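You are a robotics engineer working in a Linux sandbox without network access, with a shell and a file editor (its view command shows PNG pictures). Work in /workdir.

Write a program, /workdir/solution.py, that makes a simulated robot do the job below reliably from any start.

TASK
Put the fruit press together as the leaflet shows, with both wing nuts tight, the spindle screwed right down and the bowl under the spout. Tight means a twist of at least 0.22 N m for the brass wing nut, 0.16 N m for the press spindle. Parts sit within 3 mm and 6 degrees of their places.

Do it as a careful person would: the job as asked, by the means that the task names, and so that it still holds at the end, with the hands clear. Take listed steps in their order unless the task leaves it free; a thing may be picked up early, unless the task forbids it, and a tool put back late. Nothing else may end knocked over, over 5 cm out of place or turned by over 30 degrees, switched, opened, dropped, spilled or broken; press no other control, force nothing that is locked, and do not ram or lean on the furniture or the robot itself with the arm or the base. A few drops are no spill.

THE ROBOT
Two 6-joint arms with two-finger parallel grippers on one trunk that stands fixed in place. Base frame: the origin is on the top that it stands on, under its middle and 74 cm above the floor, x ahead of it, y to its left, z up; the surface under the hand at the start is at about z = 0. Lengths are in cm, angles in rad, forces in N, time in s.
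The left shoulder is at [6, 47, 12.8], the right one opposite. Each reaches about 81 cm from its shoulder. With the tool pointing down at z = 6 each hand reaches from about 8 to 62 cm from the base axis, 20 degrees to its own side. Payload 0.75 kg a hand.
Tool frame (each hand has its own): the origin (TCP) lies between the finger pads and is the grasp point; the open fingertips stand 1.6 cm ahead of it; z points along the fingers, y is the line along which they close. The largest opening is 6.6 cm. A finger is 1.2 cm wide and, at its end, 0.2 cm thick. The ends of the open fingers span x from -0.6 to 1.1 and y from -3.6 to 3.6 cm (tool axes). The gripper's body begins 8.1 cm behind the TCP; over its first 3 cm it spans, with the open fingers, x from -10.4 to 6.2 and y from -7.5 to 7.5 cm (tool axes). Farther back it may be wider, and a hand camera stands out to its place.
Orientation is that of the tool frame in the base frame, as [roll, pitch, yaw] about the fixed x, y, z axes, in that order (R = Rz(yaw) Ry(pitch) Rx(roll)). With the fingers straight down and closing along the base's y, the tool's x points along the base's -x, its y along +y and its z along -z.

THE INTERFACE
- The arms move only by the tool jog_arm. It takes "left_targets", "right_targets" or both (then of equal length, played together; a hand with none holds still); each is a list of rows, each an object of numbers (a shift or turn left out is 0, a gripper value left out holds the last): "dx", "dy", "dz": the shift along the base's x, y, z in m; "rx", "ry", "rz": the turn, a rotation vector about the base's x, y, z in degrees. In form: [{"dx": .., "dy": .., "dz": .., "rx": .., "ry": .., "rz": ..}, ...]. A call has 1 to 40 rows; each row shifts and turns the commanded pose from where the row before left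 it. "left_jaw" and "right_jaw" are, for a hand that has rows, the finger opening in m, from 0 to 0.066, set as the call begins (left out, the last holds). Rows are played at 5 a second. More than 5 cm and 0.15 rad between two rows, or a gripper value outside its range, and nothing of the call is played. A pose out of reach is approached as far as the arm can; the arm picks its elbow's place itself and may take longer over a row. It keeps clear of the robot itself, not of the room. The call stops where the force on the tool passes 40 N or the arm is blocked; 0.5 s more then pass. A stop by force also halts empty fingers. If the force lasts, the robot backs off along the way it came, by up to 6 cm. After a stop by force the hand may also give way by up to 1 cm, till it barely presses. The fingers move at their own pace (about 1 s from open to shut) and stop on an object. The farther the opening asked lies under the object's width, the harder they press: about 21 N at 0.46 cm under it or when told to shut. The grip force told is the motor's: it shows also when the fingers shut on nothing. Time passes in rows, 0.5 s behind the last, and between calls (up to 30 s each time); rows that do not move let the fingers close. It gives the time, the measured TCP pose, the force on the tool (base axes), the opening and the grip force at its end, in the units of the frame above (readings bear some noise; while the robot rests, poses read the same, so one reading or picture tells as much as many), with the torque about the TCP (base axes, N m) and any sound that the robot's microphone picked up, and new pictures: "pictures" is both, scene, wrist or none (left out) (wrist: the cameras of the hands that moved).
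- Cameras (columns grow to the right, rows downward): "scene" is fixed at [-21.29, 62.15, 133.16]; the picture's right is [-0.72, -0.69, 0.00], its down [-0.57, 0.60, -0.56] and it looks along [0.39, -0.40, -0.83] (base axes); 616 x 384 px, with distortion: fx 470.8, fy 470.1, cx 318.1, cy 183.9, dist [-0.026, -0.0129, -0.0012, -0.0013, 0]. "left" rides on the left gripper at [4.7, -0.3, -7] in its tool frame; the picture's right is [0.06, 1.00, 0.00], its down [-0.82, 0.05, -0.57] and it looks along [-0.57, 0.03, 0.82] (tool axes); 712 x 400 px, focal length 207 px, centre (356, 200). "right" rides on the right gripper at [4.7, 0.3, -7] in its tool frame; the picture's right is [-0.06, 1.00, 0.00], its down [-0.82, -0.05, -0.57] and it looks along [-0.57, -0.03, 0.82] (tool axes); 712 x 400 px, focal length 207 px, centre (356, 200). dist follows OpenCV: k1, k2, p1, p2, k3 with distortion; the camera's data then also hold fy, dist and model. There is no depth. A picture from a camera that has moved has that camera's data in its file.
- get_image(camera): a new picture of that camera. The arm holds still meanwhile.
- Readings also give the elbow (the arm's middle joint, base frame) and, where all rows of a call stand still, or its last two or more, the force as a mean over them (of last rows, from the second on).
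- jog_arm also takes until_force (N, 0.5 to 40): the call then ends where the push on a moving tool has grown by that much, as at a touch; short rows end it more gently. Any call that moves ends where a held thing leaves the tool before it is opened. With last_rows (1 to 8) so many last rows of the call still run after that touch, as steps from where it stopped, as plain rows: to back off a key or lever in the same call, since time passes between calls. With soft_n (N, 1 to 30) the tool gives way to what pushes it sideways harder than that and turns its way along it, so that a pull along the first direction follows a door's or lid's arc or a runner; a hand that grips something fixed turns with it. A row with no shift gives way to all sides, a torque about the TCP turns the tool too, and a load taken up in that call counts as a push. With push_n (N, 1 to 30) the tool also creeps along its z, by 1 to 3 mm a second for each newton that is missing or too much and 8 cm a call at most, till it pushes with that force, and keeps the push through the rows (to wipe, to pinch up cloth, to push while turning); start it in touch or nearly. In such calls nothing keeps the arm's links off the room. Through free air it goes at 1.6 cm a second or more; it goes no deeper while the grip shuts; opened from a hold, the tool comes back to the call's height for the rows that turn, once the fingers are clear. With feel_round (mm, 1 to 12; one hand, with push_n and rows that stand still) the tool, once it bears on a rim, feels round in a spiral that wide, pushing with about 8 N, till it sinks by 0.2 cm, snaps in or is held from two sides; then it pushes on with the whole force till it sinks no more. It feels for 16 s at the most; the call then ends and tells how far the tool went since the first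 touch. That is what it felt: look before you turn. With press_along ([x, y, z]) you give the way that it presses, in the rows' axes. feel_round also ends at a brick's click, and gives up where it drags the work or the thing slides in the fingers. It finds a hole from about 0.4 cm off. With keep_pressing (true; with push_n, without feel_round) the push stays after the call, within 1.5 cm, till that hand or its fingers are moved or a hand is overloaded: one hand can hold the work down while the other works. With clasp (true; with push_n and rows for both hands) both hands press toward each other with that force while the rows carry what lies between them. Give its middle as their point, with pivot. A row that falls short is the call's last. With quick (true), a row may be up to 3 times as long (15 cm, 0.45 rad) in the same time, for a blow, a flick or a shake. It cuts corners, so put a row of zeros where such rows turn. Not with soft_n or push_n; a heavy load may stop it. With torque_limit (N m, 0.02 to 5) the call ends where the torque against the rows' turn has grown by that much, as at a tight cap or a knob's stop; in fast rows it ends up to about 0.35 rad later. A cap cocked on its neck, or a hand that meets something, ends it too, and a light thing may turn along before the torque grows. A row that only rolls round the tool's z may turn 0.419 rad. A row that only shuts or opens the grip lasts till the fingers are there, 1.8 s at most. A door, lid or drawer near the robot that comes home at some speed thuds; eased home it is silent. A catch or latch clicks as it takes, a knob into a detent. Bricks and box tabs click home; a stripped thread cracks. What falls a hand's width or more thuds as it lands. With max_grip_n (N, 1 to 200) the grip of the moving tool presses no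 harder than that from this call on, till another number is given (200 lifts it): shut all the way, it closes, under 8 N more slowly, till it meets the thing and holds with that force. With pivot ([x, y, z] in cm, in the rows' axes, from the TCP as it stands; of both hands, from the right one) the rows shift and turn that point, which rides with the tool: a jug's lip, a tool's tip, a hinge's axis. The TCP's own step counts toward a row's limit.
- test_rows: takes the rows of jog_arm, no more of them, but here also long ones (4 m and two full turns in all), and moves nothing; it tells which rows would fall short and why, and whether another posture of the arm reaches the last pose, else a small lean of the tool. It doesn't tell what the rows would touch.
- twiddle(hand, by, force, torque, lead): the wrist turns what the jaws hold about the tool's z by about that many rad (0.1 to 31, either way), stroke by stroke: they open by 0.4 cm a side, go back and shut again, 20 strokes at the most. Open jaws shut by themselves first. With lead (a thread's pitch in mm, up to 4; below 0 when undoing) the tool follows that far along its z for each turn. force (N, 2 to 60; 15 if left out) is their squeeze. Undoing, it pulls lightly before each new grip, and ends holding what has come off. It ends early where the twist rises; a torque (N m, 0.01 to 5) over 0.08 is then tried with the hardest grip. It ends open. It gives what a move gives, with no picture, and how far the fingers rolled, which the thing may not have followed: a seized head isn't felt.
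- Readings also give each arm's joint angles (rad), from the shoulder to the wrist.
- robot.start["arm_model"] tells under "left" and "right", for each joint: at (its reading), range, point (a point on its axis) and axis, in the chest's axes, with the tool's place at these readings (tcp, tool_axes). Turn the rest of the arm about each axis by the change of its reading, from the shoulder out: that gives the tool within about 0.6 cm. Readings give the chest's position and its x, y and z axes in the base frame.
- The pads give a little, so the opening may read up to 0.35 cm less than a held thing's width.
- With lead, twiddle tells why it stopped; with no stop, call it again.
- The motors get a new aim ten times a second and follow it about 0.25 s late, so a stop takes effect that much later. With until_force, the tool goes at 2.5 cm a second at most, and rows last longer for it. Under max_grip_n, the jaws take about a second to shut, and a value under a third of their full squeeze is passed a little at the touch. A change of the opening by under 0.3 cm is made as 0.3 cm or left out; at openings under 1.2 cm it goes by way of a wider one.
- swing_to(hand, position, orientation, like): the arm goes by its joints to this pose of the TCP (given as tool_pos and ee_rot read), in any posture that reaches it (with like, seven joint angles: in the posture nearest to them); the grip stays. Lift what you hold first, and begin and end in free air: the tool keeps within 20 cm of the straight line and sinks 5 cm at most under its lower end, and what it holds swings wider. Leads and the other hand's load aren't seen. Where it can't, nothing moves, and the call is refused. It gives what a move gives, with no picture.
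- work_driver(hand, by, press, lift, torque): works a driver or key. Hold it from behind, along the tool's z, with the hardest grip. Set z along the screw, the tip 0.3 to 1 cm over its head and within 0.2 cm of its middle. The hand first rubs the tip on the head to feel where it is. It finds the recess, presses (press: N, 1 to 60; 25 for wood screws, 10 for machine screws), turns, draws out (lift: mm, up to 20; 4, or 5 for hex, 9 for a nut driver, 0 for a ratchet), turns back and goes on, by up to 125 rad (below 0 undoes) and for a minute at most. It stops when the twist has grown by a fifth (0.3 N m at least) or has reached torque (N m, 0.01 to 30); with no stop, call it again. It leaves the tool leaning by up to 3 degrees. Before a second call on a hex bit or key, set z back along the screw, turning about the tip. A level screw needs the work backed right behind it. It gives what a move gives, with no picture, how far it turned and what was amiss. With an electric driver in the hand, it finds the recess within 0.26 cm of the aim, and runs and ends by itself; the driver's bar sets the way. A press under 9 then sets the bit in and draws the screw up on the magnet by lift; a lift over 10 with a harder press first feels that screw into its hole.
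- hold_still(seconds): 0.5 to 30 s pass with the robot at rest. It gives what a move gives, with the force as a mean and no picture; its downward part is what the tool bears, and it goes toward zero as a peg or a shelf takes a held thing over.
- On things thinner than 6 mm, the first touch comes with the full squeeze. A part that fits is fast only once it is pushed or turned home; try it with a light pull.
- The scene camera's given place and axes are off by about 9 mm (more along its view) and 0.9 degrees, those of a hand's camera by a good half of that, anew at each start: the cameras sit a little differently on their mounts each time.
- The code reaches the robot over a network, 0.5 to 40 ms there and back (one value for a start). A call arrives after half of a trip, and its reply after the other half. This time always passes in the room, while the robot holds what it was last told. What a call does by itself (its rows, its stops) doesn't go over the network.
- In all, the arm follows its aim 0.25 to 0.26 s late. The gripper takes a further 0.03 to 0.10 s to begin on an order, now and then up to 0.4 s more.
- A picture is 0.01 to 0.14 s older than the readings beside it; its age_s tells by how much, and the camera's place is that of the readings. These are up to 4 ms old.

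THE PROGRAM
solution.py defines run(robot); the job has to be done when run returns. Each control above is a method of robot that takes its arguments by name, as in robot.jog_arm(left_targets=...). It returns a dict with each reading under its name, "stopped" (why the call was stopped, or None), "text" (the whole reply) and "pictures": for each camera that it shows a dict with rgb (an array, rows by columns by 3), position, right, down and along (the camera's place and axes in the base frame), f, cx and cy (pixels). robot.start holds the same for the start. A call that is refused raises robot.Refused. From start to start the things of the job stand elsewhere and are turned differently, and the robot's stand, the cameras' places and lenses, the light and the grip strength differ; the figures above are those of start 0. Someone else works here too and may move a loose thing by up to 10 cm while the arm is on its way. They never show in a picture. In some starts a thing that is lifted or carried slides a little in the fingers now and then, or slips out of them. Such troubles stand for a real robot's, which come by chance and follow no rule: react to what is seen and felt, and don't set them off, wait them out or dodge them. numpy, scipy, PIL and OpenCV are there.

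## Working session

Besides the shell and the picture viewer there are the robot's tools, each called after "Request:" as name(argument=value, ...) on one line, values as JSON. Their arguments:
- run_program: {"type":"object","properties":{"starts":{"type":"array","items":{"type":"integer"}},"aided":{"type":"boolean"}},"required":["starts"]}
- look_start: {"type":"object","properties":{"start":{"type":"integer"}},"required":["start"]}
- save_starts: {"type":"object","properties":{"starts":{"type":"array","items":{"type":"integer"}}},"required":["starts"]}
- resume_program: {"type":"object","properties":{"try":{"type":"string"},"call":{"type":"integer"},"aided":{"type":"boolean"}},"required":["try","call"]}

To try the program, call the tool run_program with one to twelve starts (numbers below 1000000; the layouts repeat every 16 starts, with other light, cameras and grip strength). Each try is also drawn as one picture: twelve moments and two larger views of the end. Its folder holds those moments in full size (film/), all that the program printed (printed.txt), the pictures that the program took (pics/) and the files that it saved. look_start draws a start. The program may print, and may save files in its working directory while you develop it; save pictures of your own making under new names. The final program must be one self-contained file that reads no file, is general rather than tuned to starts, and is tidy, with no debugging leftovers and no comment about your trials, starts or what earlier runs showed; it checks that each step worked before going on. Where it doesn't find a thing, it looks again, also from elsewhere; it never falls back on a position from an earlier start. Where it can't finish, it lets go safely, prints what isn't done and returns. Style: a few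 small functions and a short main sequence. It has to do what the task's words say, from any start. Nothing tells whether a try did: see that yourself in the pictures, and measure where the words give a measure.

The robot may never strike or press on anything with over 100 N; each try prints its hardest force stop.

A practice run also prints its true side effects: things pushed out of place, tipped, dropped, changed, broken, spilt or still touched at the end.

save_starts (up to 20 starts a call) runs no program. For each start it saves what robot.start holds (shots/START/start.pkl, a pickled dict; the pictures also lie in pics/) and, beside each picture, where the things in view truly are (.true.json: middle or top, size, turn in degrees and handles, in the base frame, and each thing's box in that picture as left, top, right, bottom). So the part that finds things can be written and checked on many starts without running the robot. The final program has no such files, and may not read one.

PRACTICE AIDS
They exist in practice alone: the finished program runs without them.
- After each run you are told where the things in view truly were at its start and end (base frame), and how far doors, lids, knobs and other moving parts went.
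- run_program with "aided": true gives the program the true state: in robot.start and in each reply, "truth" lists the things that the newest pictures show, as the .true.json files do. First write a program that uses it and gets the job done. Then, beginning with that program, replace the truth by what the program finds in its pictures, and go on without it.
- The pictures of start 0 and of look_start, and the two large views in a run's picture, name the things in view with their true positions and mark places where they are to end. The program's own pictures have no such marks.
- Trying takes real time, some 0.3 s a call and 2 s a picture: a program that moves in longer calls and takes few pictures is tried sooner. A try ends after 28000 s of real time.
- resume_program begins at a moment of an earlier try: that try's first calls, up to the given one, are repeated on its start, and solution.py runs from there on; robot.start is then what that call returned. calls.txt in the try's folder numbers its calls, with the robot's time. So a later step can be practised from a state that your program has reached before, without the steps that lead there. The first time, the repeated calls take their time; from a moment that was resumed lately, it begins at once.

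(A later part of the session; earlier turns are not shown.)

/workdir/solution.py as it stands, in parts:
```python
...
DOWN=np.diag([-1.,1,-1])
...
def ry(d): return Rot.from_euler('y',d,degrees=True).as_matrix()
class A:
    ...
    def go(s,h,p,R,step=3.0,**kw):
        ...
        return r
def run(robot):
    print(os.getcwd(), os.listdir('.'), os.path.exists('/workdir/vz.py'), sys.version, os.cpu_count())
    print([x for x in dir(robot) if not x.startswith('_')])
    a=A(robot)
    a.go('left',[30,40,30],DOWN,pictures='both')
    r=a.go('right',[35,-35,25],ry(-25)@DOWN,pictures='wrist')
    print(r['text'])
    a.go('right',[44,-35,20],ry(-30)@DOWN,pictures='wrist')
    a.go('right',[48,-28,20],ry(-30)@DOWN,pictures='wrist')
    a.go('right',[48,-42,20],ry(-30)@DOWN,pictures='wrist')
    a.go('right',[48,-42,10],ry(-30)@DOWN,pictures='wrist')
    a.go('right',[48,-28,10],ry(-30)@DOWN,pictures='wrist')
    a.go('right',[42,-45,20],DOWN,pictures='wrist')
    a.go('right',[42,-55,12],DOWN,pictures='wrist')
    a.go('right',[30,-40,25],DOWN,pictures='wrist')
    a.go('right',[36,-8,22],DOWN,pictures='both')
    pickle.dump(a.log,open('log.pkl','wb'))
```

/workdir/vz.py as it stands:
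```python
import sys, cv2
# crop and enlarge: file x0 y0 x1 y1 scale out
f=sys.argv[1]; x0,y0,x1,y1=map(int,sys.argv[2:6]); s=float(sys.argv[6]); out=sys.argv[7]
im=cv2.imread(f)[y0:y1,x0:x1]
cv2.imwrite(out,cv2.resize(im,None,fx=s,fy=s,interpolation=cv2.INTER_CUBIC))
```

View /workdir/v/a.png

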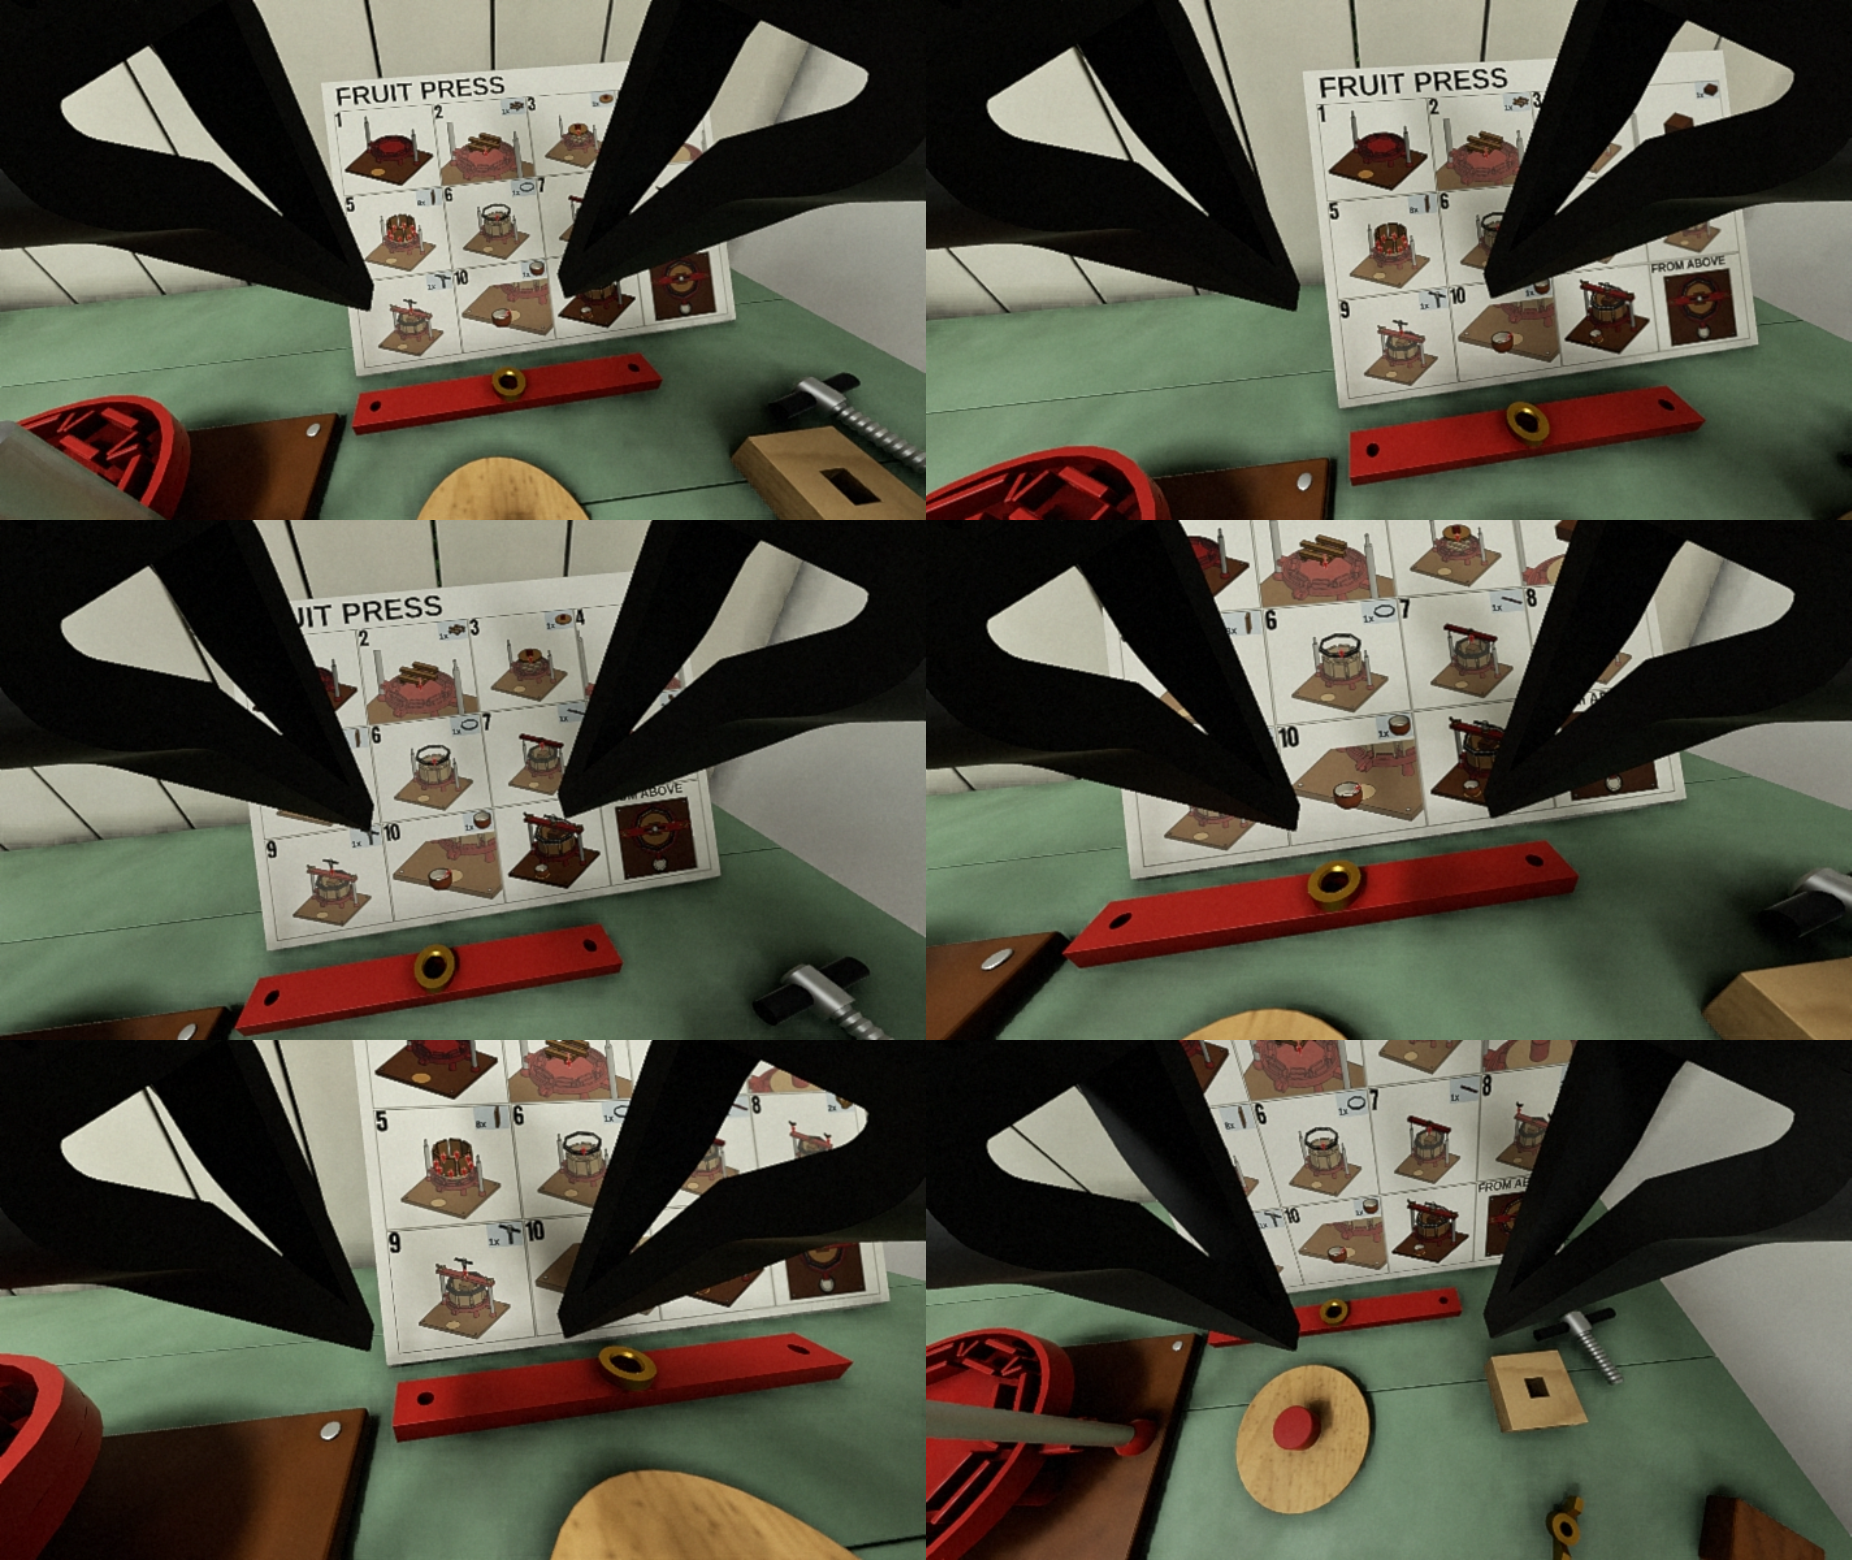

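View /workdir/v/b.png

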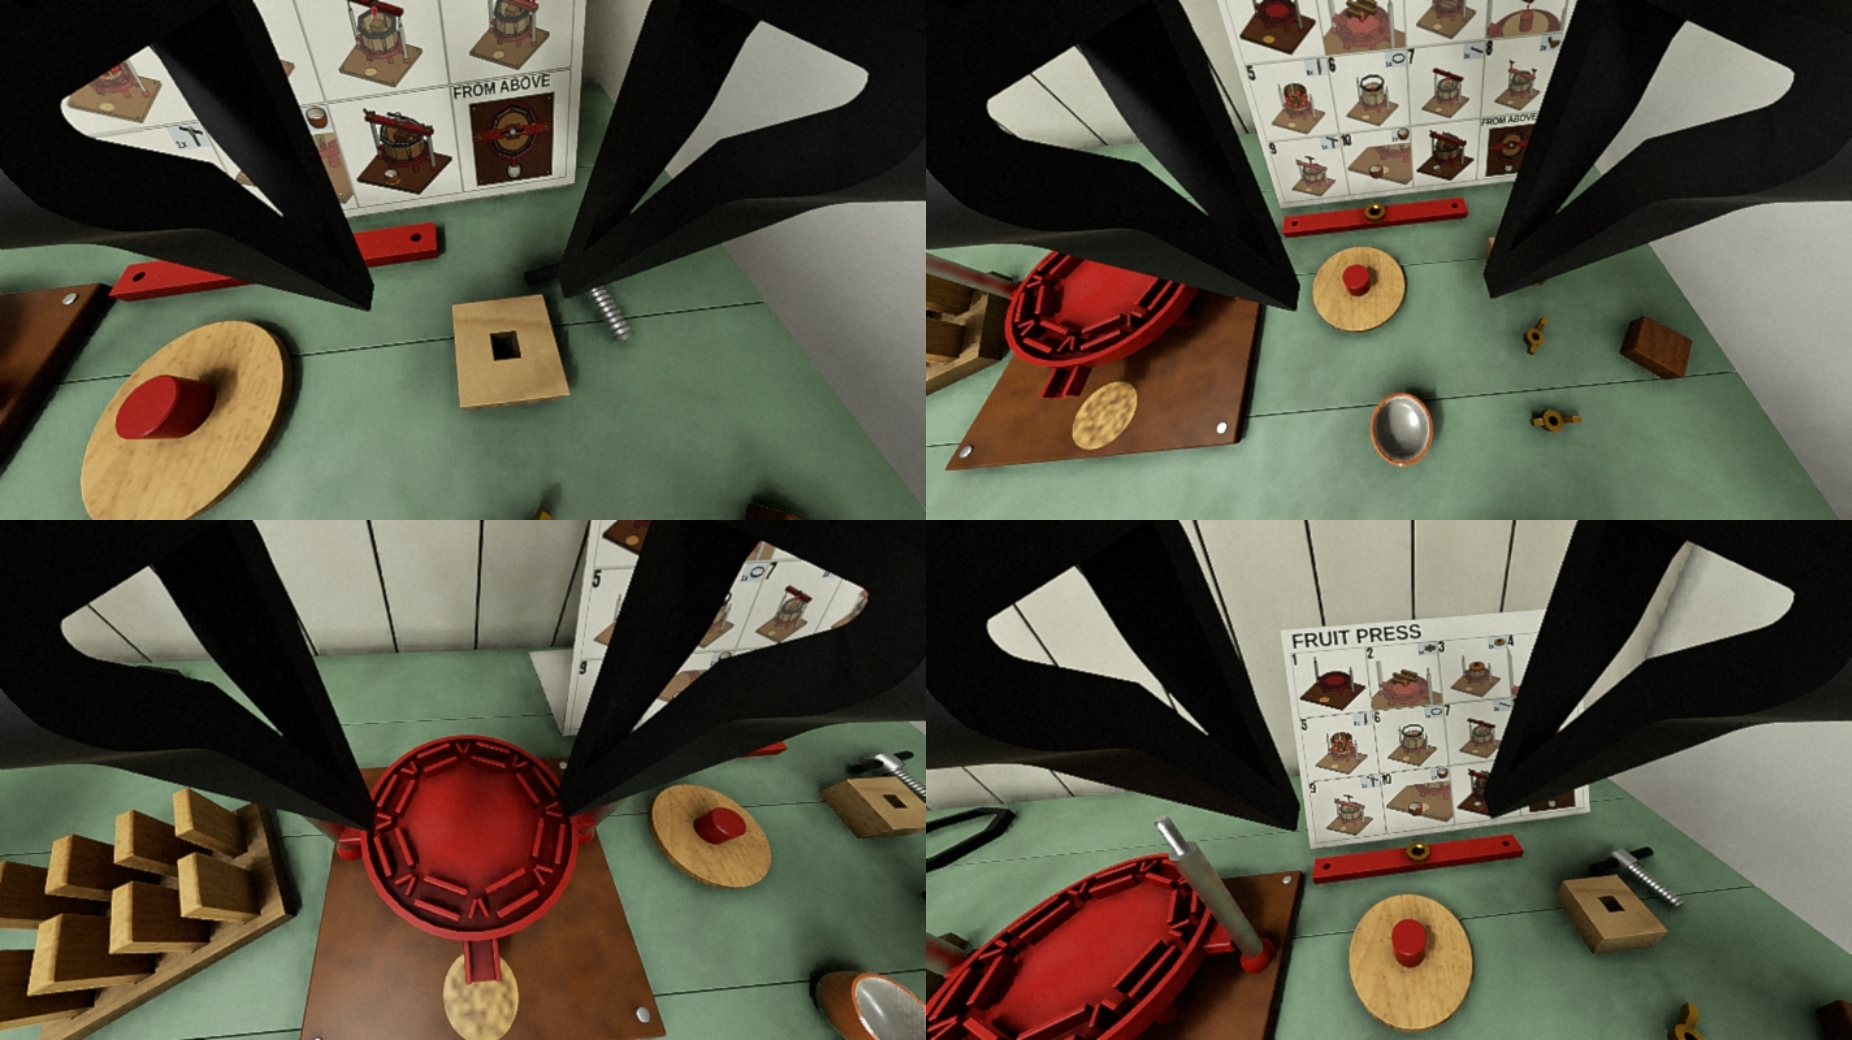

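```bash
cd /workdir; cat > solution_explore1.py < solution.py; python3 - <<'EOF'
import re
s=open('solution.py').read()
i=s.index('def run(robot)')
s=s[:i]+'''def run(robot):
    a=A(robot)
    a.go('left',[30,40,30],DOWN)
    a.go('right',[44,-35,26],ry(-30)@DOWN)
    for z,x in ((24,62),(15,58),(8,54.5)):
        for y in ((-27,-35,-43,-51) if z!=15 else (-51,-43,-35,-27)):
            a.go('right',[x,y,z],ry(-30)@DOWN,pictures='wrist')
    pickle.dump(a.log,open('log.pkl','wb'))
'''
open('solution.py','w').write(s)
EOF
python3 - <<'EOF'
import pickle, numpy as np
L=pickle.load(open('/workdir/runs/003_start0/log.pkl','rb'))
def ray(p,u,v):
    return np.array(p['position']), p['along']+p['right']*(u-p['cx'])/p['f']+p['down']*(v-p['cy'])/p['f']
def tri(obs):
    A=np.zeros((3,3));b=np.zeros(3)
    for p,u,v in obs:
        o,d=ray(p,711-u/1.3,399-v/1.3); d=d/np.linalg.norm(d); M=np.eye(3)-np.outer(d,d);A+=M;b+=M@o
    return np.linalg.solve(A,b)
P=[r['pictures'].get('right') for r in L]
print(tri([(P[2],322,82),(P[3],1303-926,71),(P[1],1282-926,630-520)]))
print(tri([(P[2],356,376),(P[3],1340-926,408),(P[4],268,950-520),(P[1],1310-926,848-520)]))
print(tri([(P[2],736,320),(P[3],1758-926,343),(P[4],720,876-520),(P[1],1590-926,812-520)]))
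EOF
```

```text
[ 71.3771325  -21.93448581  28.79201838]
[ 56.19487157 -24.21463704   1.04463791]
[ 59.12805565 -66.90928115   2.49803634]
```

```bash
cd /workdir; sed -i 's/(-27,-35,-43,-51) if z!=15 else (-51,-43,-35,-27)/(-29,-39,-49,-59) if z!=15 else (-59,-49,-39,-29)/; s/((24,62),(15,58),(8,54.5))/((22,61),(15,57),(7,53))/' solution.py; tail -9 solution.py
```

```text
        return r
def run(robot):
    a=A(robot)
    a.go('left',[30,40,30],DOWN)
    a.go('right',[44,-35,26],ry(-30)@DOWN)
    for z,x in ((22,61),(15,57),(7,53)):
        for y in ((-29,-39,-49,-59) if z!=15 else (-59,-49,-39,-29)):
            a.go('right',[x,y,z],ry(-30)@DOWN,pictures='wrist')
    pickle.dump(a.log,open('log.pkl','wb'))
```

Request:
run_program(starts=[0])

```text
start 0: the program ran to its end; ended at 27 s after 14 calls; force stops 0; side effects: none; picture: runs/004_start0/film.png
truly, at the start (base frame, cm): press stave middle [31.3, 21.2, 4.6], turned -63.0 degrees; press stave middle [33.2, 17.6, 4.6], turned -63.0 degrees; press stave middle [35.0, 14.1, 4.6], turned -63.0 degrees; press stave middle [36.9, 10.5, 4.6], turned -63.0 degrees; press stave middle [37.2, 24.2, 4.6], turned -63.0 degrees; press stave middle [39.0, 20.7, 4.6], turned -63.0 degrees; press stave middle [40.9, 17.1, 4.6], turned -63.0 degrees; press stave middle [42.7, 13.6, 4.6], turned -63.0 degrees; press hoop middle [64.4, 37.8, 0.9], turned 166.0 degrees; drain grid middle [21.8, 38.9, 0.8], turned -126.0 degrees; pressing plate middle [40.3, -36.2, 1.9], turned -7.0 degrees; packing block middle [29.8, -67.9, 1.2], turned -42.0 degrees; cross beam middle [51.3, -39.0, 1.1], turned -88.0 degrees; cider bowl middle [24.7, -40.1, 1.7], turned -91.0 degrees; brass wing nut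 middle [24.0, -54.7, 1.1], turned -91.0 degrees; brass wing nut middle [32.0, -55.8, 1.1], turned 142.0 degrees
truly, at the end (base frame, cm): press stave middle [31.3, 21.2, 4.6], turned -63.0 degrees; press stave middle [33.2, 17.6, 4.6], turned -63.0 degrees; press stave middle [35.0, 14.1, 4.6], turned -63.0 degrees; press stave middle [36.9, 10.5, 4.6], turned -63.0 degrees; press stave middle [37.2, 24.2, 4.6], turned -63.0 degrees; press stave middle [39.0, 20.7, 4.6], turned -63.0 degrees; press stave middle [40.9, 17.1, 4.6], turned -63.0 degrees; press stave middle [42.7, 13.6, 4.6], turned -63.0 degrees; press hoop middle [64.4, 37.8, 0.9], turned 166.0 degrees; drain grid middle [21.8, 38.9, 0.8], turned -126.0 degrees; pressing plate middle [40.3, -36.2, 1.9], turned -7.0 degrees; packing block middle [29.8, -67.9, 1.2], turned -42.0 degrees; cross beam middle [51.3, -39.0, 1.1], turned -88.0 degrees; cider bowl middle [24.7, -40.1, 1.7], turned -91.0 degrees; brass wing nut middle [24.0, -54.7, 1.1], turned -91.0 degrees; brass wing nut middle [32.0, -55.8, 1.1], turned 142.0 degrees
left cmd [30 40 30] err [ 0.05 -0.03  0.45] [-0.89  0.17  0.21] None [3.0, -1.6, 2.0] 3.2
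right cmd [ 44 -35  26] err [ 0.06  0.   -0.2 ] [0.53 0.67 0.51] None [2.9, 1.6, 1.6] 6.1
right cmd [ 61 -29  22] err [-0.35  0.03 -0.44] [0.42 0.78 0.74] None [-6.0, -1.9, -1.7] 8.4
right cmd [ 61 -39  22] err [ 0.12 -0.15 -1.14] [0.63 1.52 0.26] None [5.7, 0.3, 1.5] 10.1
right cmd [ 61 -49  22] err [ 0.11 -0.13 -1.11] [1.03 1.58 0.37] None [4.0, 0.1, 0.2] 11.8
right cmd [ 61 -59  22] err [-0.27 -0.05 -0.33] [1.38 1.   0.34] None [-5.6, 2.3, -1.4] 13.6
right cmd [ 57 -59  15] err [-0.03  0.12 -0.88] [1.58 1.41 0.62] None [4.8, -1.2, 0.5] 15.1
right cmd [ 57 -49  15] err [-0.14 -0.21 -0.87] [0.98 1.52 0.64] None [4.1, 0.0, -0.5] 16.8
right cmd [ 57 -39  15] err [-0.54 -0.27 -0.6 ] [0.63 1.18 0.67] None [-2.7, -1.1, -1.5] 18.5
right cmd [ 57 -29  15] err [-0.43 -0.44 -0.47] [0.37 0.78 0.71] None [-3.5, -1.6, -0.6] 20.3
right cmd [ 53 -29   7] err [-0.28 -0.42 -0.76] [-0.03  1.18  0.36] None [4.1, 1.0, -0.5] 21.8
right cmd [ 53 -39   7] err [-0.34 -0.12 -0.63] [0.68 1.29 0.35] None [3.6, 1.5, -0.7] 23.5
right cmd [ 53 -49   7] err [-0.39 -0.03 -0.62] [1.13 1.18 0.43] None [1.8, -0.3, -1.5] 25.2
right cmd [ 53 -59   7] err [-0.6   0.13 -0.26] [1.38 0.77 0.4 ] None [-3.1, 1.5, 0.2] 27.0
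```

```bash
cd /workdir; python3 - <<'EOF'
import cv2, numpy as np, pickle
L=[r for r in pickle.load(open('runs/004_start0/log.pkl','rb')) if r['pictures']]
im=[cv2.rotate(r['pictures']['right']['rgb'][:,:,::-1].copy(),cv2.ROTATE_180) for r in L]
def c(i): 
    a=im[i][0:330,220:500].astype(float)/255
    return cv2.resize((a**0.7*255).astype(np.uint8),None,fx=1.65,fy=1.65,interpolation=cv2.INTER_CUBIC)
cv2.imwrite('v/a.png',np.vstack([np.hstack([c(i) for i in ids]) for ids in ((0,1,2,3),(8,9,10,11))]))
EOF
```

```text
(no output)
```

View /workdir/v/a.png

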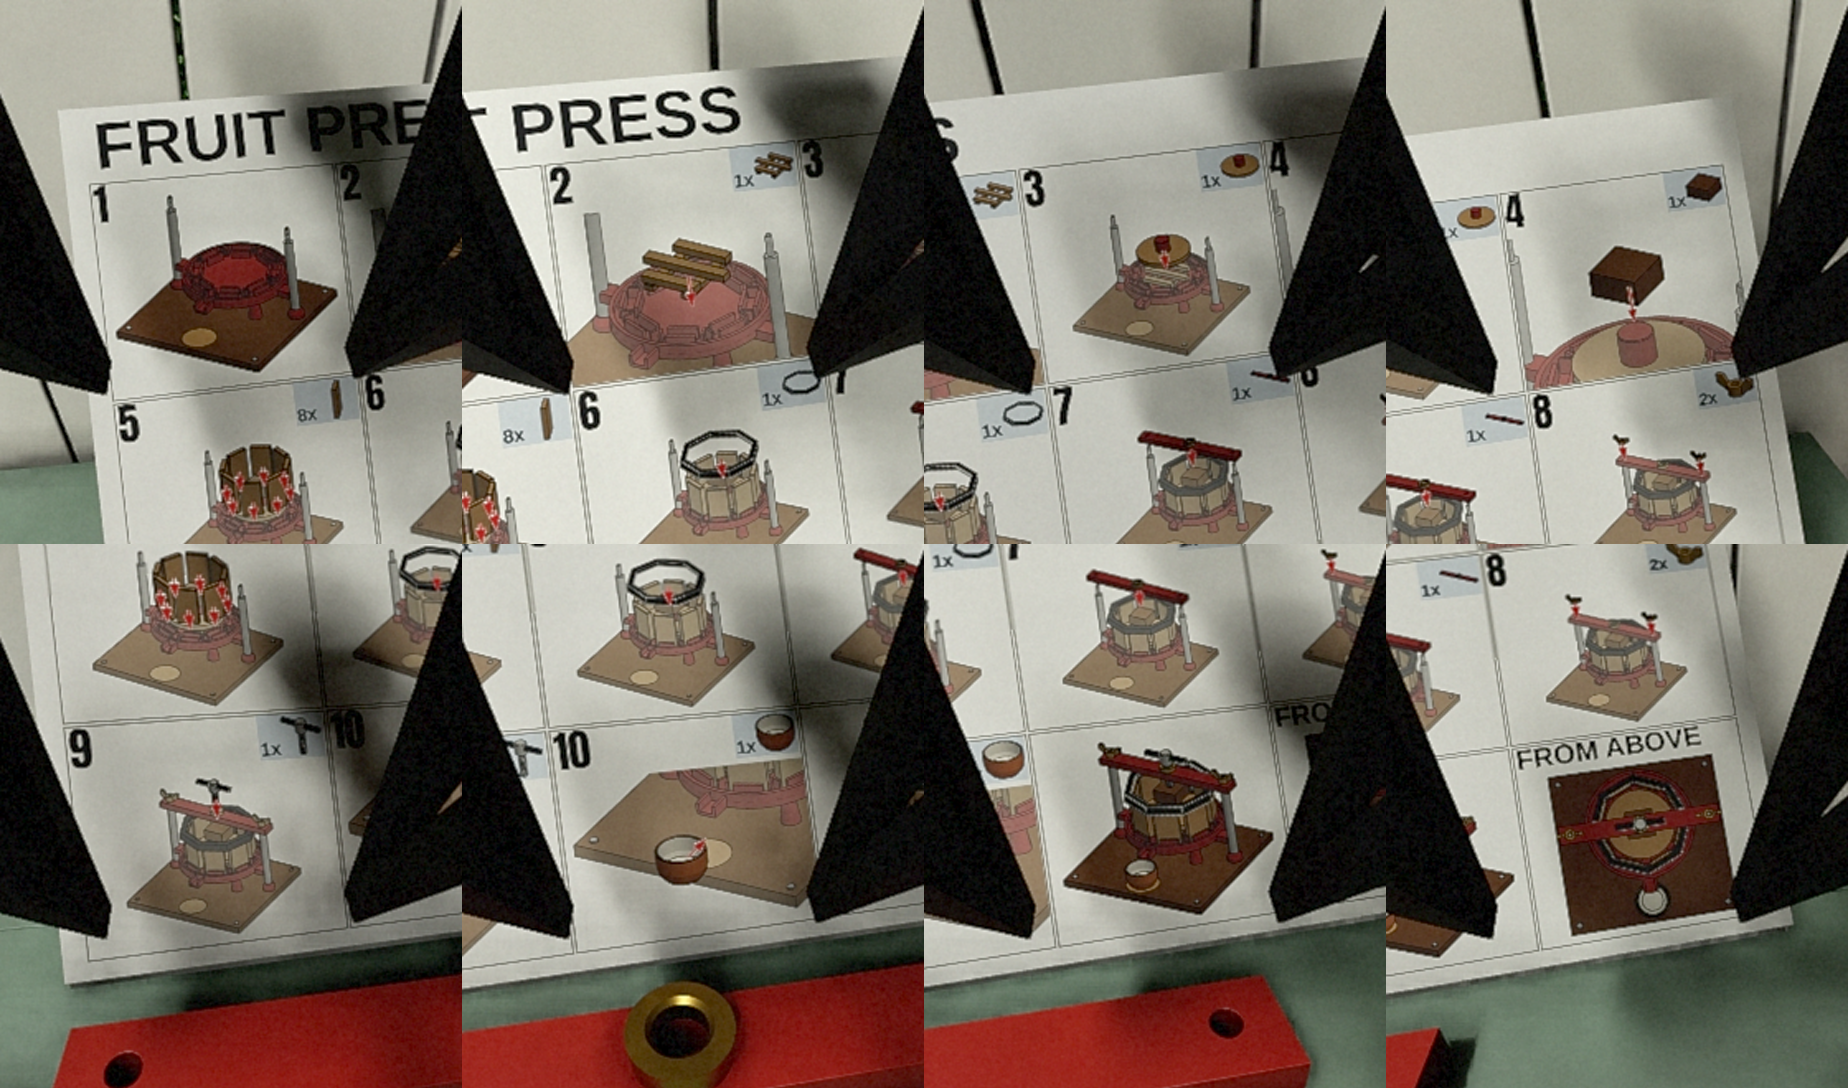

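```bash
cd /workdir
python3 - <<'EOF'
import pickle, numpy as np, cv2
from scipy.spatial.transform import Rotation as Rot
np.set_printoptions(precision=3,suppress=True)
d=pickle.load(open('shots/0/start.pkl','rb'))
for h in ('left','right'):
    m=d['arm_model'][h]; P=np.array(m['point']);A=np.array(m['axis']);tcp=np.array(m['tcp']);T=np.array(m['tool_axes']).T
    for i in range(7):
        if not A[i].any(): continue
        R=Rot.from_rotvec(-m['at'][i]*A[i]/np.linalg.norm(A[i])).as_matrix()
        P[i+1:]=(P[i+1:]-P[i])@R.T+P[i];A[i+1:]=A[i+1:]@R.T;tcp=R@(tcp-P[i])+P[i];T=R@T
    print(h);print(np.hstack([P,A]));print(tcp);print(T)
# rough press position: cork mat / tray from scene
for s in range(16):
    d=pickle.load(open(f'shots/{s}/start.pkl','rb'));p=d['pictures']['scene']
    xs,ys=np.meshgrid(np.arange(0,80,.25),np.arange(-80,80,.25),indexing='ij')
    W=np.stack([xs,ys,0*xs+5],-1)-p['position']
    z=W@p['along'];x=W@p['right']/z;y=W@p['down']/z
    r2=x*x+y*y;k=1+p['dist'][0]*r2+p['dist'][1]*r2*r2
    im=cv2.remap(p['rgb'],(x*k*p['f']+p['cx']).astype('f4'),(y*k*p['fy']+p['cy']).astype('f4'),cv2.INTER_LINEAR).astype(float)
    red=((im[...,0]>2.8*im[...,1])&(im[...,0]>50)).astype('f4')
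    k=np.zeros((71,71),'f4');cv2.circle(k,(35,35),34,1,-1)
    c=cv2.filter2D(red,-1,k);i,j=np.unravel_index(c.argmax(),c.shape)
    q=np.array([xs[i,j],ys[i,j]]);print(s,q,round(c.max()/k.sum(),2),'dL %.1f dR %.1f'%(np.hypot(*(q-[6,47])),np.hypot(*(q-[6,-47]))))
EOF
```

```text
left
[[ 6.    47.    -4.8    0.     0.    -1.   ]
 [ 6.    47.     0.    -0.     1.     0.   ]
 [ 6.    47.     0.     0.     0.     0.   ]
 [11.952 47.003 30.009 -0.     1.     0.   ]
 [11.959 46.998 50.005  0.     0.    -1.   ]
 [11.958 47.    60.008 -0.     1.     0.   ]
 [11.961 46.995 70.48   0.     0.    -1.   ]]
[11.948 46.992 79.982]
[[ 1.     0.    -0.001]
 [-0.     1.    -0.   ]
 [ 0.001  0.     1.   ]]
right
[[  6.    -47.     -4.8     0.      0.      1.   ]
 [  6.    -47.      0.     -0.      1.      0.   ]
 [  6.    -47.      0.      0.      0.      0.   ]
 [ 11.957 -46.996  30.     -0.      1.     -0.   ]
 [ 11.95  -47.006  50.002   0.     -0.      1.   ]
 [ 11.952 -47.004  60.002   0.      1.      0.   ]
 [ 11.947 -46.998  70.484  -0.     -0.      1.   ]]
[ 11.941 -47.009  79.976]
[[ 1.    -0.001 -0.001]
 [ 0.001  1.    -0.   ]
 [ 0.001  0.     1.   ]]
0 [ 38.75 -11.75] 0.4 dL 67.3 dR 48.1
1 [33.75  2.25] 0.88 dL 52.7 dR 56.5
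2 [38.    2.25] 0.36 dL 55.0 dR 58.7
3 [43.5  18.75] 0.3 dL 47.0 dR 75.7
4 [42. -6.] 0.35 dL 64.1 dR 54.6
5 [40.  4.] 0.58 dL 54.8 dR 61.3
6 [43.    3.25] 0.97 dL 57.3 dR 62.4
7 [42.75 10.25] 0.96 dL 52.0 dR 68.0
8 [ 45.   -17.25] 1.0 dL 75.2 dR 49.1
9 [39.75  1.75] 0.96 dL 56.5 dR 59.3
10 [36.   -3.25] 0.97 dL 58.5 dR 53.0
11 [43.5  1.5] 0.39 dL 59.0 dR 61.3
12 [38.5  0. ] 0.35 dL 57.1 dR 57.1
13 [24.   4.5] 0.72 dL 46.2 dR 54.6
14 [44.25  6.75] 0.94 dL 55.5 dR 66.0
15 [35.75  3.75] 0.98 dL 52.5 dR 58.8
```

```bash
cd /workdir; mkdir -p dev; cat > dev/lab.py <<'EOF'
import numpy as np, pickle, os, sys, time
from scipy.spatial.transform import Rotation as Rot
np.set_printoptions(precision=2,suppress=True,linewidth=200)
DOWN=np.diag([-1.,1,-1])
def pose(r,h): return np.array(r[h+'_tool_pos'],float), Rot.from_euler('xyz',r[h+'_ee_rot']).as_matrix()
def rz(d): return Rot.from_euler('z',d,degrees=True).as_matrix()
def ry(d): return Rot.from_euler('y',d,degrees=True).as_matrix()
def rx(d): return Rot.from_euler('x',d,degrees=True).as_matrix()
def ori(yaw,tilt=0): return rz(yaw)@ry(-tilt)@DOWN
SH={'left':np.array([6,47,12.8]),'right':np.array([6,-47,12.8])}
def ik(h,p,R):
    w=np.array(p)-19.97*R[:,2]-SH[h]; az=np.arctan2(w[1],w[0]); r=np.hypot(w[0],w[1]); d=np.hypot(r,w[2])
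    a=np.hypot(5.955,30); off=np.arctan2(5.955,30)
    c=(d*d-a*a-900)/(60*a)
    if c>1: return None
    e=np.arccos(c); q1=np.arctan2(r,w[2])-np.arctan2(30*np.sin(e),a+30*np.cos(e))-off; q2=e+off
    M=(rz(np.degrees(az))@ry(np.degrees(q1+q2))).T@R
    q4=np.arccos(M[2,2]); q3=np.arctan2(M[1,2],M[0,2]); q5=np.arctan2(M[2,1],-M[2,0])
    s=-1 if h=='left' else 1
    return np.array([s*az,q1,q2,s*q3,q4,s*q5]),d
class A:
    def __init__(s,robot):
        s.robot=robot; s.last=robot.start; s.cmd={h:pose(s.last,h) for h in('left','right')}; s.log=[robot.start]
    def go(s,h,p,R,step=4.0,quiet=False,**kw):
        p0,R0=s.cmd[h]; d=np.array(p,float)-p0; rv=Rot.from_matrix(R@R0.T).as_rotvec()
        n=int(max(1,np.ceil(np.linalg.norm(d)/step),np.ceil(np.linalg.norm(rv)/0.14)))
        row=dict(zip(('dx','dy','dz','rx','ry','rz'),map(float,[*(d/n/100),*np.degrees(rv/n)])))
        r=s.robot.jog_arm(**{h+'_targets':[row]*n+[{}]*2},**kw); s.last=r; s.cmd[h]=(np.array(p,float),R)
        q,Q=pose(r,h); r['cmd']=(h,np.array(p,float),R)
        if not quiet or r['stopped']: print(h,'cmd',np.round(p,2),'err',np.round(q-p,2),np.round(Rot.from_matrix(Q@R.T).as_rotvec(degrees=True),2),r['stopped'],r[h+'_force'],r['t'])
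        s.log.append(r)
        return r
    def view(s,h,at,yaw,down,dist,**kw):
        """camera sees `at` 12 deg on the free side of the picture centre, looking `down` deg below level"""
        R=ori(yaw,90-down-35+12); v=rz(yaw)@np.array([np.cos(np.radians(down)),0,-np.sin(np.radians(down))])
        p=np.array(at)-v*dist-R@np.array([4.7,0,-7])
        k=ik(h,p,R)
        if k is None or k[1]>60 or abs(k[0][4])>2.15 or abs(k[0][5])>2.9 or abs(k[0][3])>2.5: print('skip',at,yaw,down,dist,k); return
        return s.go(h,p,R,quiet=True,pictures='wrist',**kw)
    def save(s,name='log.pkl'): pickle.dump(s.log,open(name,'wb'))
EOF
cat > solution.py <<'EOF'
import sys; sys.path.insert(0,'/workdir/dev')
from exp import run
EOF
python3 - <<'EOF'
import sys; sys.path.insert(0,'/workdir/dev')
from lab import *
d=pickle.load(open('/workdir/shots/0/start.pkl','rb'))
for h in SH: print(ik(h,*pose(d,h)),d[h+'_joint angles'])
L=pickle.load(open('/workdir/runs/003_start0/log.pkl','rb'))
for r in L[1:4]: print(ik('right',*pose(r,'right')),r['right_joint angles'])
def ray(p,u,v):
    return np.array(p['position']), p['along']+p['right']*(u-p['cx'])/p['f']+p['down']*(v-p['cy'])/p['f']
def tri(obs):
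    A=np.zeros((3,3));b=np.zeros(3)
    for p,u,v in obs:
        o,d=ray(p,711-u/1.3,399-v/1.3); d=d/np.linalg.norm(d); M=np.eye(3)-np.outer(d,d);A+=M;b+=M@o
    return np.linalg.solve(A,b)
P=[r['pictures'].get('right') for r in L]
print('tray c',tri([(P[10],468,838-520),(P[9],1115-926,280),(P[1],1075-926,965-520)]))
print('mat',tri([(P[10],480,997-520),(P[9],1105-926,415)]))
print('screw',tri([(P[10],643,1014-520),(P[9],1221-926,428)]))
print('screw far',tri([(P[1],1287-926,880-520),(P[8],70,298),(P[10],563,765-520)]))
EOF
```

```text
(array([1.06, 0.39, 0.78, 0.  , 1.99, 1.05]), np.float64(58.009214620030875)) [1.059, 0.393, 0.0, 0.782, 0.002, 1.99, 1.051]
(array([ 1.04,  0.24,  0.93, -0.  ,  1.99,  1.04]), np.float64(56.50187418957752)) [1.044, 0.239, 0.0, 0.934, 0.002, 1.99, 1.037]
(array([ 0.52, -0.4 ,  1.96, -0.21,  1.21,  0.55]), np.float64(38.625880032425016)) [0.518, -0.403, 0.0, 1.955, -0.208, 1.213, 0.552]
(array([ 0.4 , -0.17,  1.95, -0.22,  0.91,  0.49]), np.float64(38.85045465397577)) [0.398, -0.173, 0.0, 1.946, -0.223, 0.908, 0.492]
(array([ 0.52,  0.04,  1.71, -0.29,  0.96,  0.63]), np.float64(44.11256999730297)) [0.522, 0.042, 0.0, 1.707, -0.291, 0.962, 0.63]
tray c [40.96 -9.35  5.87]
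mat [28.99 -9.63 -0.97]
screw [ 27.12 -22.82  -0.33]
screw far [ 50.7  -22.29   1.  ]
```

```bash
cd /workdir; cat > dev/exp.py <<'EOF'
from lab import *
def run(robot):
    a=A(robot)
    a.go('left',[30,40,30],DOWN)
    h='right'
    C=np.array([41,-9,5.])
    for yaw,down,dist in [(0,60,30),(0,80,30),(40,60,30),(80,60,30),(110,65,30),(60,80,28),(-30,75,28),(0,85,18),(40,85,17),(80,85,18),(40,65,19),(0,60,18),(0,40,26),(20,25,30),(0,15,28)]:
        a.view(h,C,yaw,down,dist)
    a.go(h,[20,-20,25],DOWN,quiet=True)
    a.go(h,[28,-9,10],DOWN,quiet=True,pictures='wrist')
    a.go(h,[31,-9,9],ori(0,20),quiet=True,pictures='wrist')
    a.go(h,[28,-20,28],DOWN,quiet=True)
    a.view(h,[41,-20.5,16],0,50,14); a.view(h,[41,-20.5,16],30,30,15); a.view(h,[41,-20.5,14],60,25,18)
    a.go(h,[28,-35,28],DOWN,quiet=True)
    for at,vs in [([40.3,-36.2,2],[(0,70,18),(40,45,18),(0,30,18)]),([51.3,-39,1],[(0,75,18),(0,50,16)]),([45,-63.9,1.1],[(0,75,14),(-40,60,14),(30,70,14)]),([40.5,-57,2],[(0,70,16),(-40,45,16)]),([32,-55.8,1],[(0,70,13),(40,45,13),(-38,45,13)]),([29.8,-67.9,1.2],[(-30,70,15),(-30,45,15)]),([24.7,-40.1,1.7],[(0,75,15),(0,50,16)])]:
        for v in vs: a.view(h,at,*v)
    a.go(h,[28,-45,28],DOWN,quiet=True)
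    h='left'
    for at,vs in [([37,17.5,6],[(-63,70,24),(-30,60,22),(-100,60,22),(-63,35,22),(0,45,20)]),([21.8,38.9,1],[(-30,80,16),(-70,55,17),(0,55,17)]),([64.4,37.8,1],[(0,70,20),(-20,45,20),(10,35,22)]),([58,38,1],[(0,70,12),(0,45,12)])]:
        for v in vs: a.view(h,at,*v)
        p,R=a.cmd[h]; a.go(h,[p[0],p[1],22],R,quiet=True)
    a.save()
EOF
```

```text
(no output)
```

Request:
run_program(starts=[0], aided=true)

```text
start 0: the program ran to its end; ended at 107 s after 52 calls; force stops 0; side effects: none; picture: runs/005_start0/film.png
truly, at the start (base frame, cm): press stave middle [31.3, 21.2, 4.6], turned -63.0 degrees; press stave middle [33.2, 17.6, 4.6], turned -63.0 degrees; press stave middle [35.0, 14.1, 4.6], turned -63.0 degrees; press stave middle [36.9, 10.5, 4.6], turned -63.0 degrees; press stave middle [37.2, 24.2, 4.6], turned -63.0 degrees; press stave middle [39.0, 20.7, 4.6], turned -63.0 degrees; press stave middle [40.9, 17.1, 4.6], turned -63.0 degrees; press stave middle [42.7, 13.6, 4.6], turned -63.0 degrees; press hoop middle [64.4, 37.8, 0.9], turned 166.0 degrees; drain grid middle [21.8, 38.9, 0.8], turned -126.0 degrees; pressing plate middle [40.3, -36.2, 1.9], turned -7.0 degrees; packing block middle [29.8, -67.9, 1.2], turned -42.0 degrees; cross beam middle [51.3, -39.0, 1.1], turned -88.0 degrees; cider bowl middle [24.7, -40.1, 1.7], turned -91.0 degrees; brass wing nut middle [24.0, -54.7, 1.1], turned -91.0 degrees; brass wing nut middle [32.0, -55.8, 1.1], turned 142.0 degrees
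truly, at the end (base frame, cm): press stave middle [31.3, 21.2, 4.6], turned -63.0 degrees; press stave middle [33.2, 17.6, 4.6], turned -63.0 degrees; press stave middle [35.0, 14.1, 4.6], turned -63.0 degrees; press stave middle [36.9, 10.5, 4.6], turned -63.0 degrees; press stave middle [37.2, 24.2, 4.6], turned -63.0 degrees; press stave middle [39.0, 20.7, 4.6], turned -63.0 degrees; press stave middle [40.9, 17.1, 4.6], turned -63.0 degrees; press stave middle [42.7, 13.6, 4.6], turned -63.0 degrees; press hoop middle [64.4, 37.8, 0.9], turned 166.0 degrees; drain grid middle [21.8, 38.9, 0.8], turned -126.0 degrees; pressing plate middle [40.3, -36.2, 1.9], turned -7.0 degrees; packing block middle [29.8, -67.9, 1.2], turned -42.0 degrees; cross beam middle [51.3, -39.0, 1.1], turned -88.0 degrees; cider bowl middle [24.7, -40.1, 1.7], turned -91.0 degrees; brass wing nut middle [24.0, -54.7, 1.1], turned -91.0 degrees; brass wing nut middle [32.0, -55.8, 1.1], turned 142.0 degrees
left cmd [30 40 30] err [ 0.13 -0.04  0.3 ] [-0.61  0.4   0.21] None [3.0, -1.6, 2.0] 2.5
skip [41. -9.  5.] 0 80 30 None
skip [41. -9.  5.] 60 80 28 None
skip [41. -9.  5.] -30 75 28 (array([0.84, 0.74, 0.38, 0.15, 2.05, 1.43]), np.float64(60.33240863577131))
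skip [41. -9.  5.] 0 85 18 (array([0.74, 0.93, 0.37, 0.24, 2.06, 0.83]), np.float64(60.348783700867386))
skip [41. -9.  5.] 40 85 17 None
skip [41. -9.  5.] 80 85 18 None
skip [64.4, 37.8, 1] 0 70 20 None
```

```bash
cd /workdir; cat > dev/vw.py <<'EOF'
import pickle, cv2, numpy as np
def pics(path):
    out=[]
    for r in pickle.load(open(path,'rb')):
        if 'cmd' in r and r['pictures'] and r['cmd'][0] in r['pictures']:
            p=dict(r['pictures'][r['cmd'][0]]); p['r']=r; p['hand']=r['cmd'][0]; out.append(p)
    return out
def up(rgb,g=0.75): return np.ascontiguousarray(((rgb[::-1,::-1,::-1]/255.)**g*255).astype(np.uint8))
def sheet(ims,cols,out,labels=None):
    ims=[i.copy() for i in ims]
    if labels is not None:
        for i,l in zip(ims,labels): cv2.putText(i,str(l),(4,16),0,0.55,(0,255,255),2)
    while len(ims)%cols: ims.append(ims[0]*0)
    cv2.imwrite(out,np.vstack([np.hstack(ims[i:i+cols]) for i in range(0,len(ims),cols)]))
def big(im,s): return cv2.resize(im,None,fx=s,fy=s,interpolation=cv2.INTER_CUBIC)
EOF
cd dev; python3 - <<'EOF'
from vw import *
P=pics('../runs/005_start0/log.pkl'); print(len(P))
sheet([cv2.resize(up(p['rgb'])[100:400,150:562],None,fx=.55,fy=.55,interpolation=cv2.INTER_AREA) for p in P],7,'../v/a.png',range(len(P)))
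EOF
```

```text
43
```

View /workdir/v/a.png

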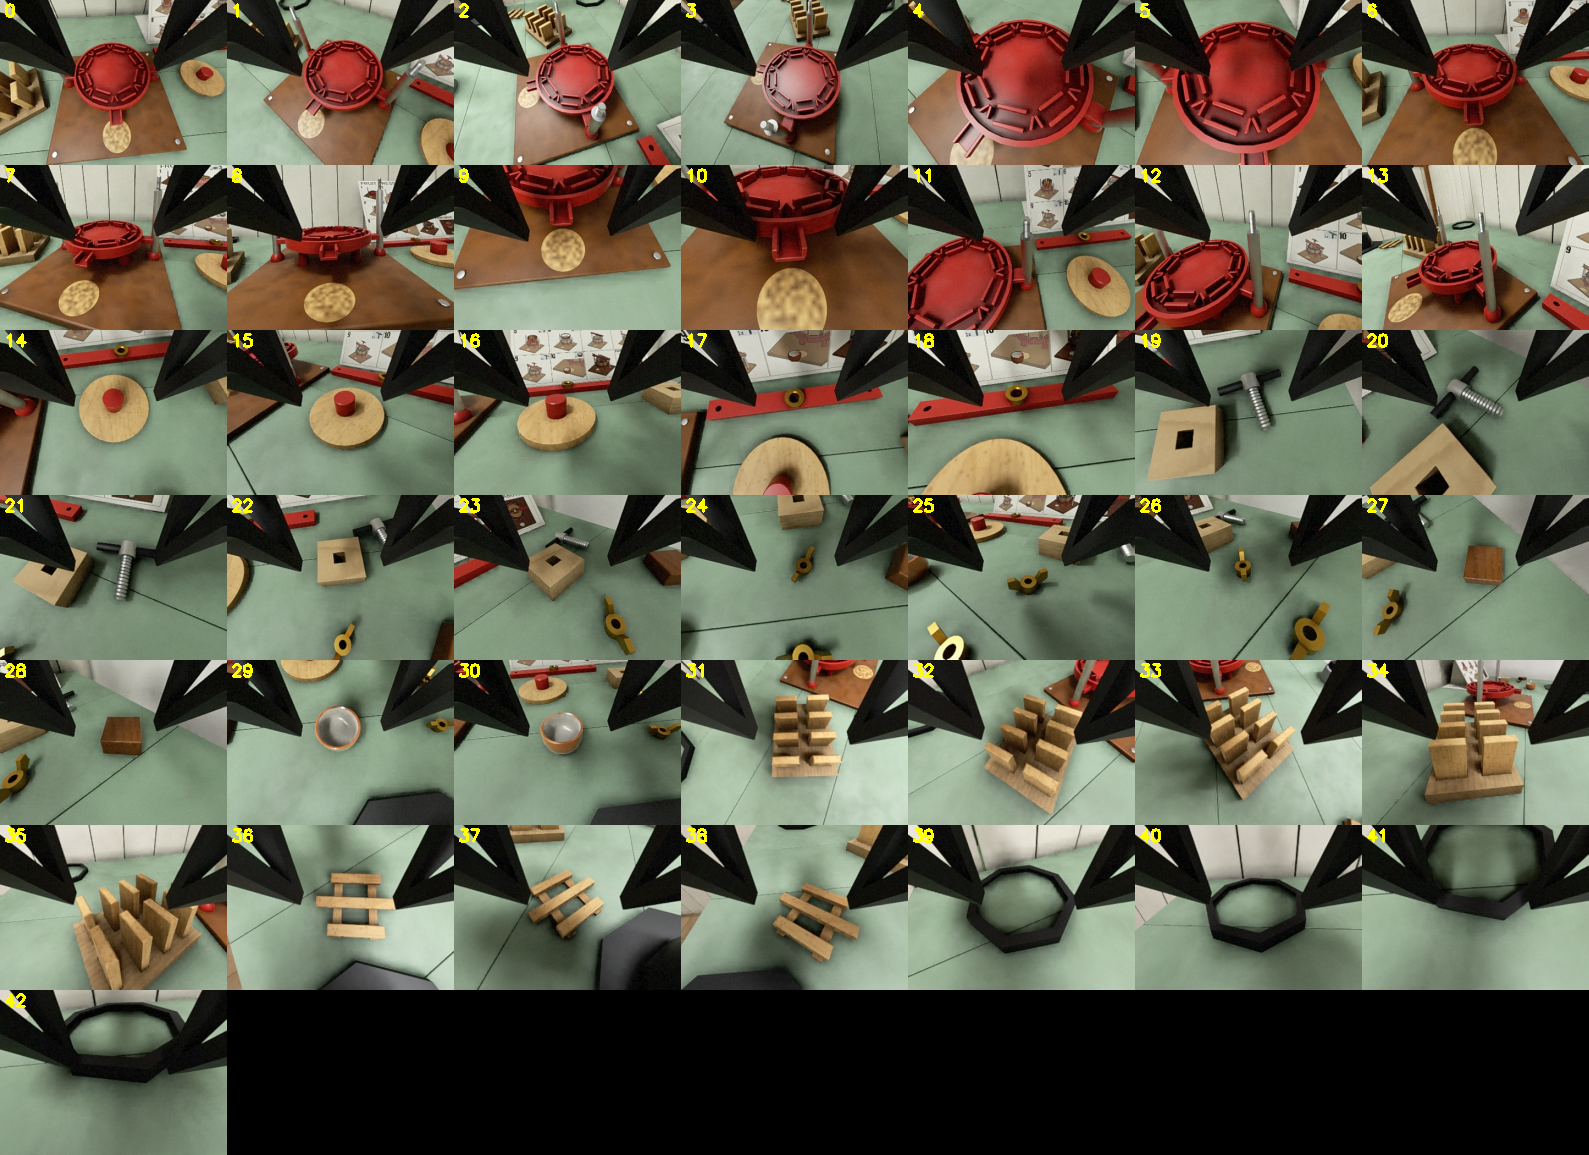

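```bash
cd /workdir/dev; python3 - <<'EOF'
from vw import *
P=pics('../runs/005_start0/log.pkl')
a=big(up(P[5]['rgb'],.6)[130:400,195:515],2.8)
b=big(up(P[10]['rgb'],.6)[70:340,195:515],2.8)
c=big(up(P[8]['rgb'],.6)[130:400,195:515],2.8)
d=big(up(P[12]['rgb'],.6)[130:400,150:470],2.8)
sheet([a,b,c,d],2,'../v/a.png')
a=big(up(P[42]['rgb'],.4)[100:300,160:540],2.2)
b=big(up(P[39]['rgb'],.4)[150:350,160:540],2.2)
c=big(up(P[34]['rgb'],.7)[160:360,160:540],2.2)
d=big(up(P[35]['rgb'],.7)[180:380,160:540],2.2)
sheet([a,b,c,d],2,'../v/b.png')
EOF
```

```text
(no output)
```

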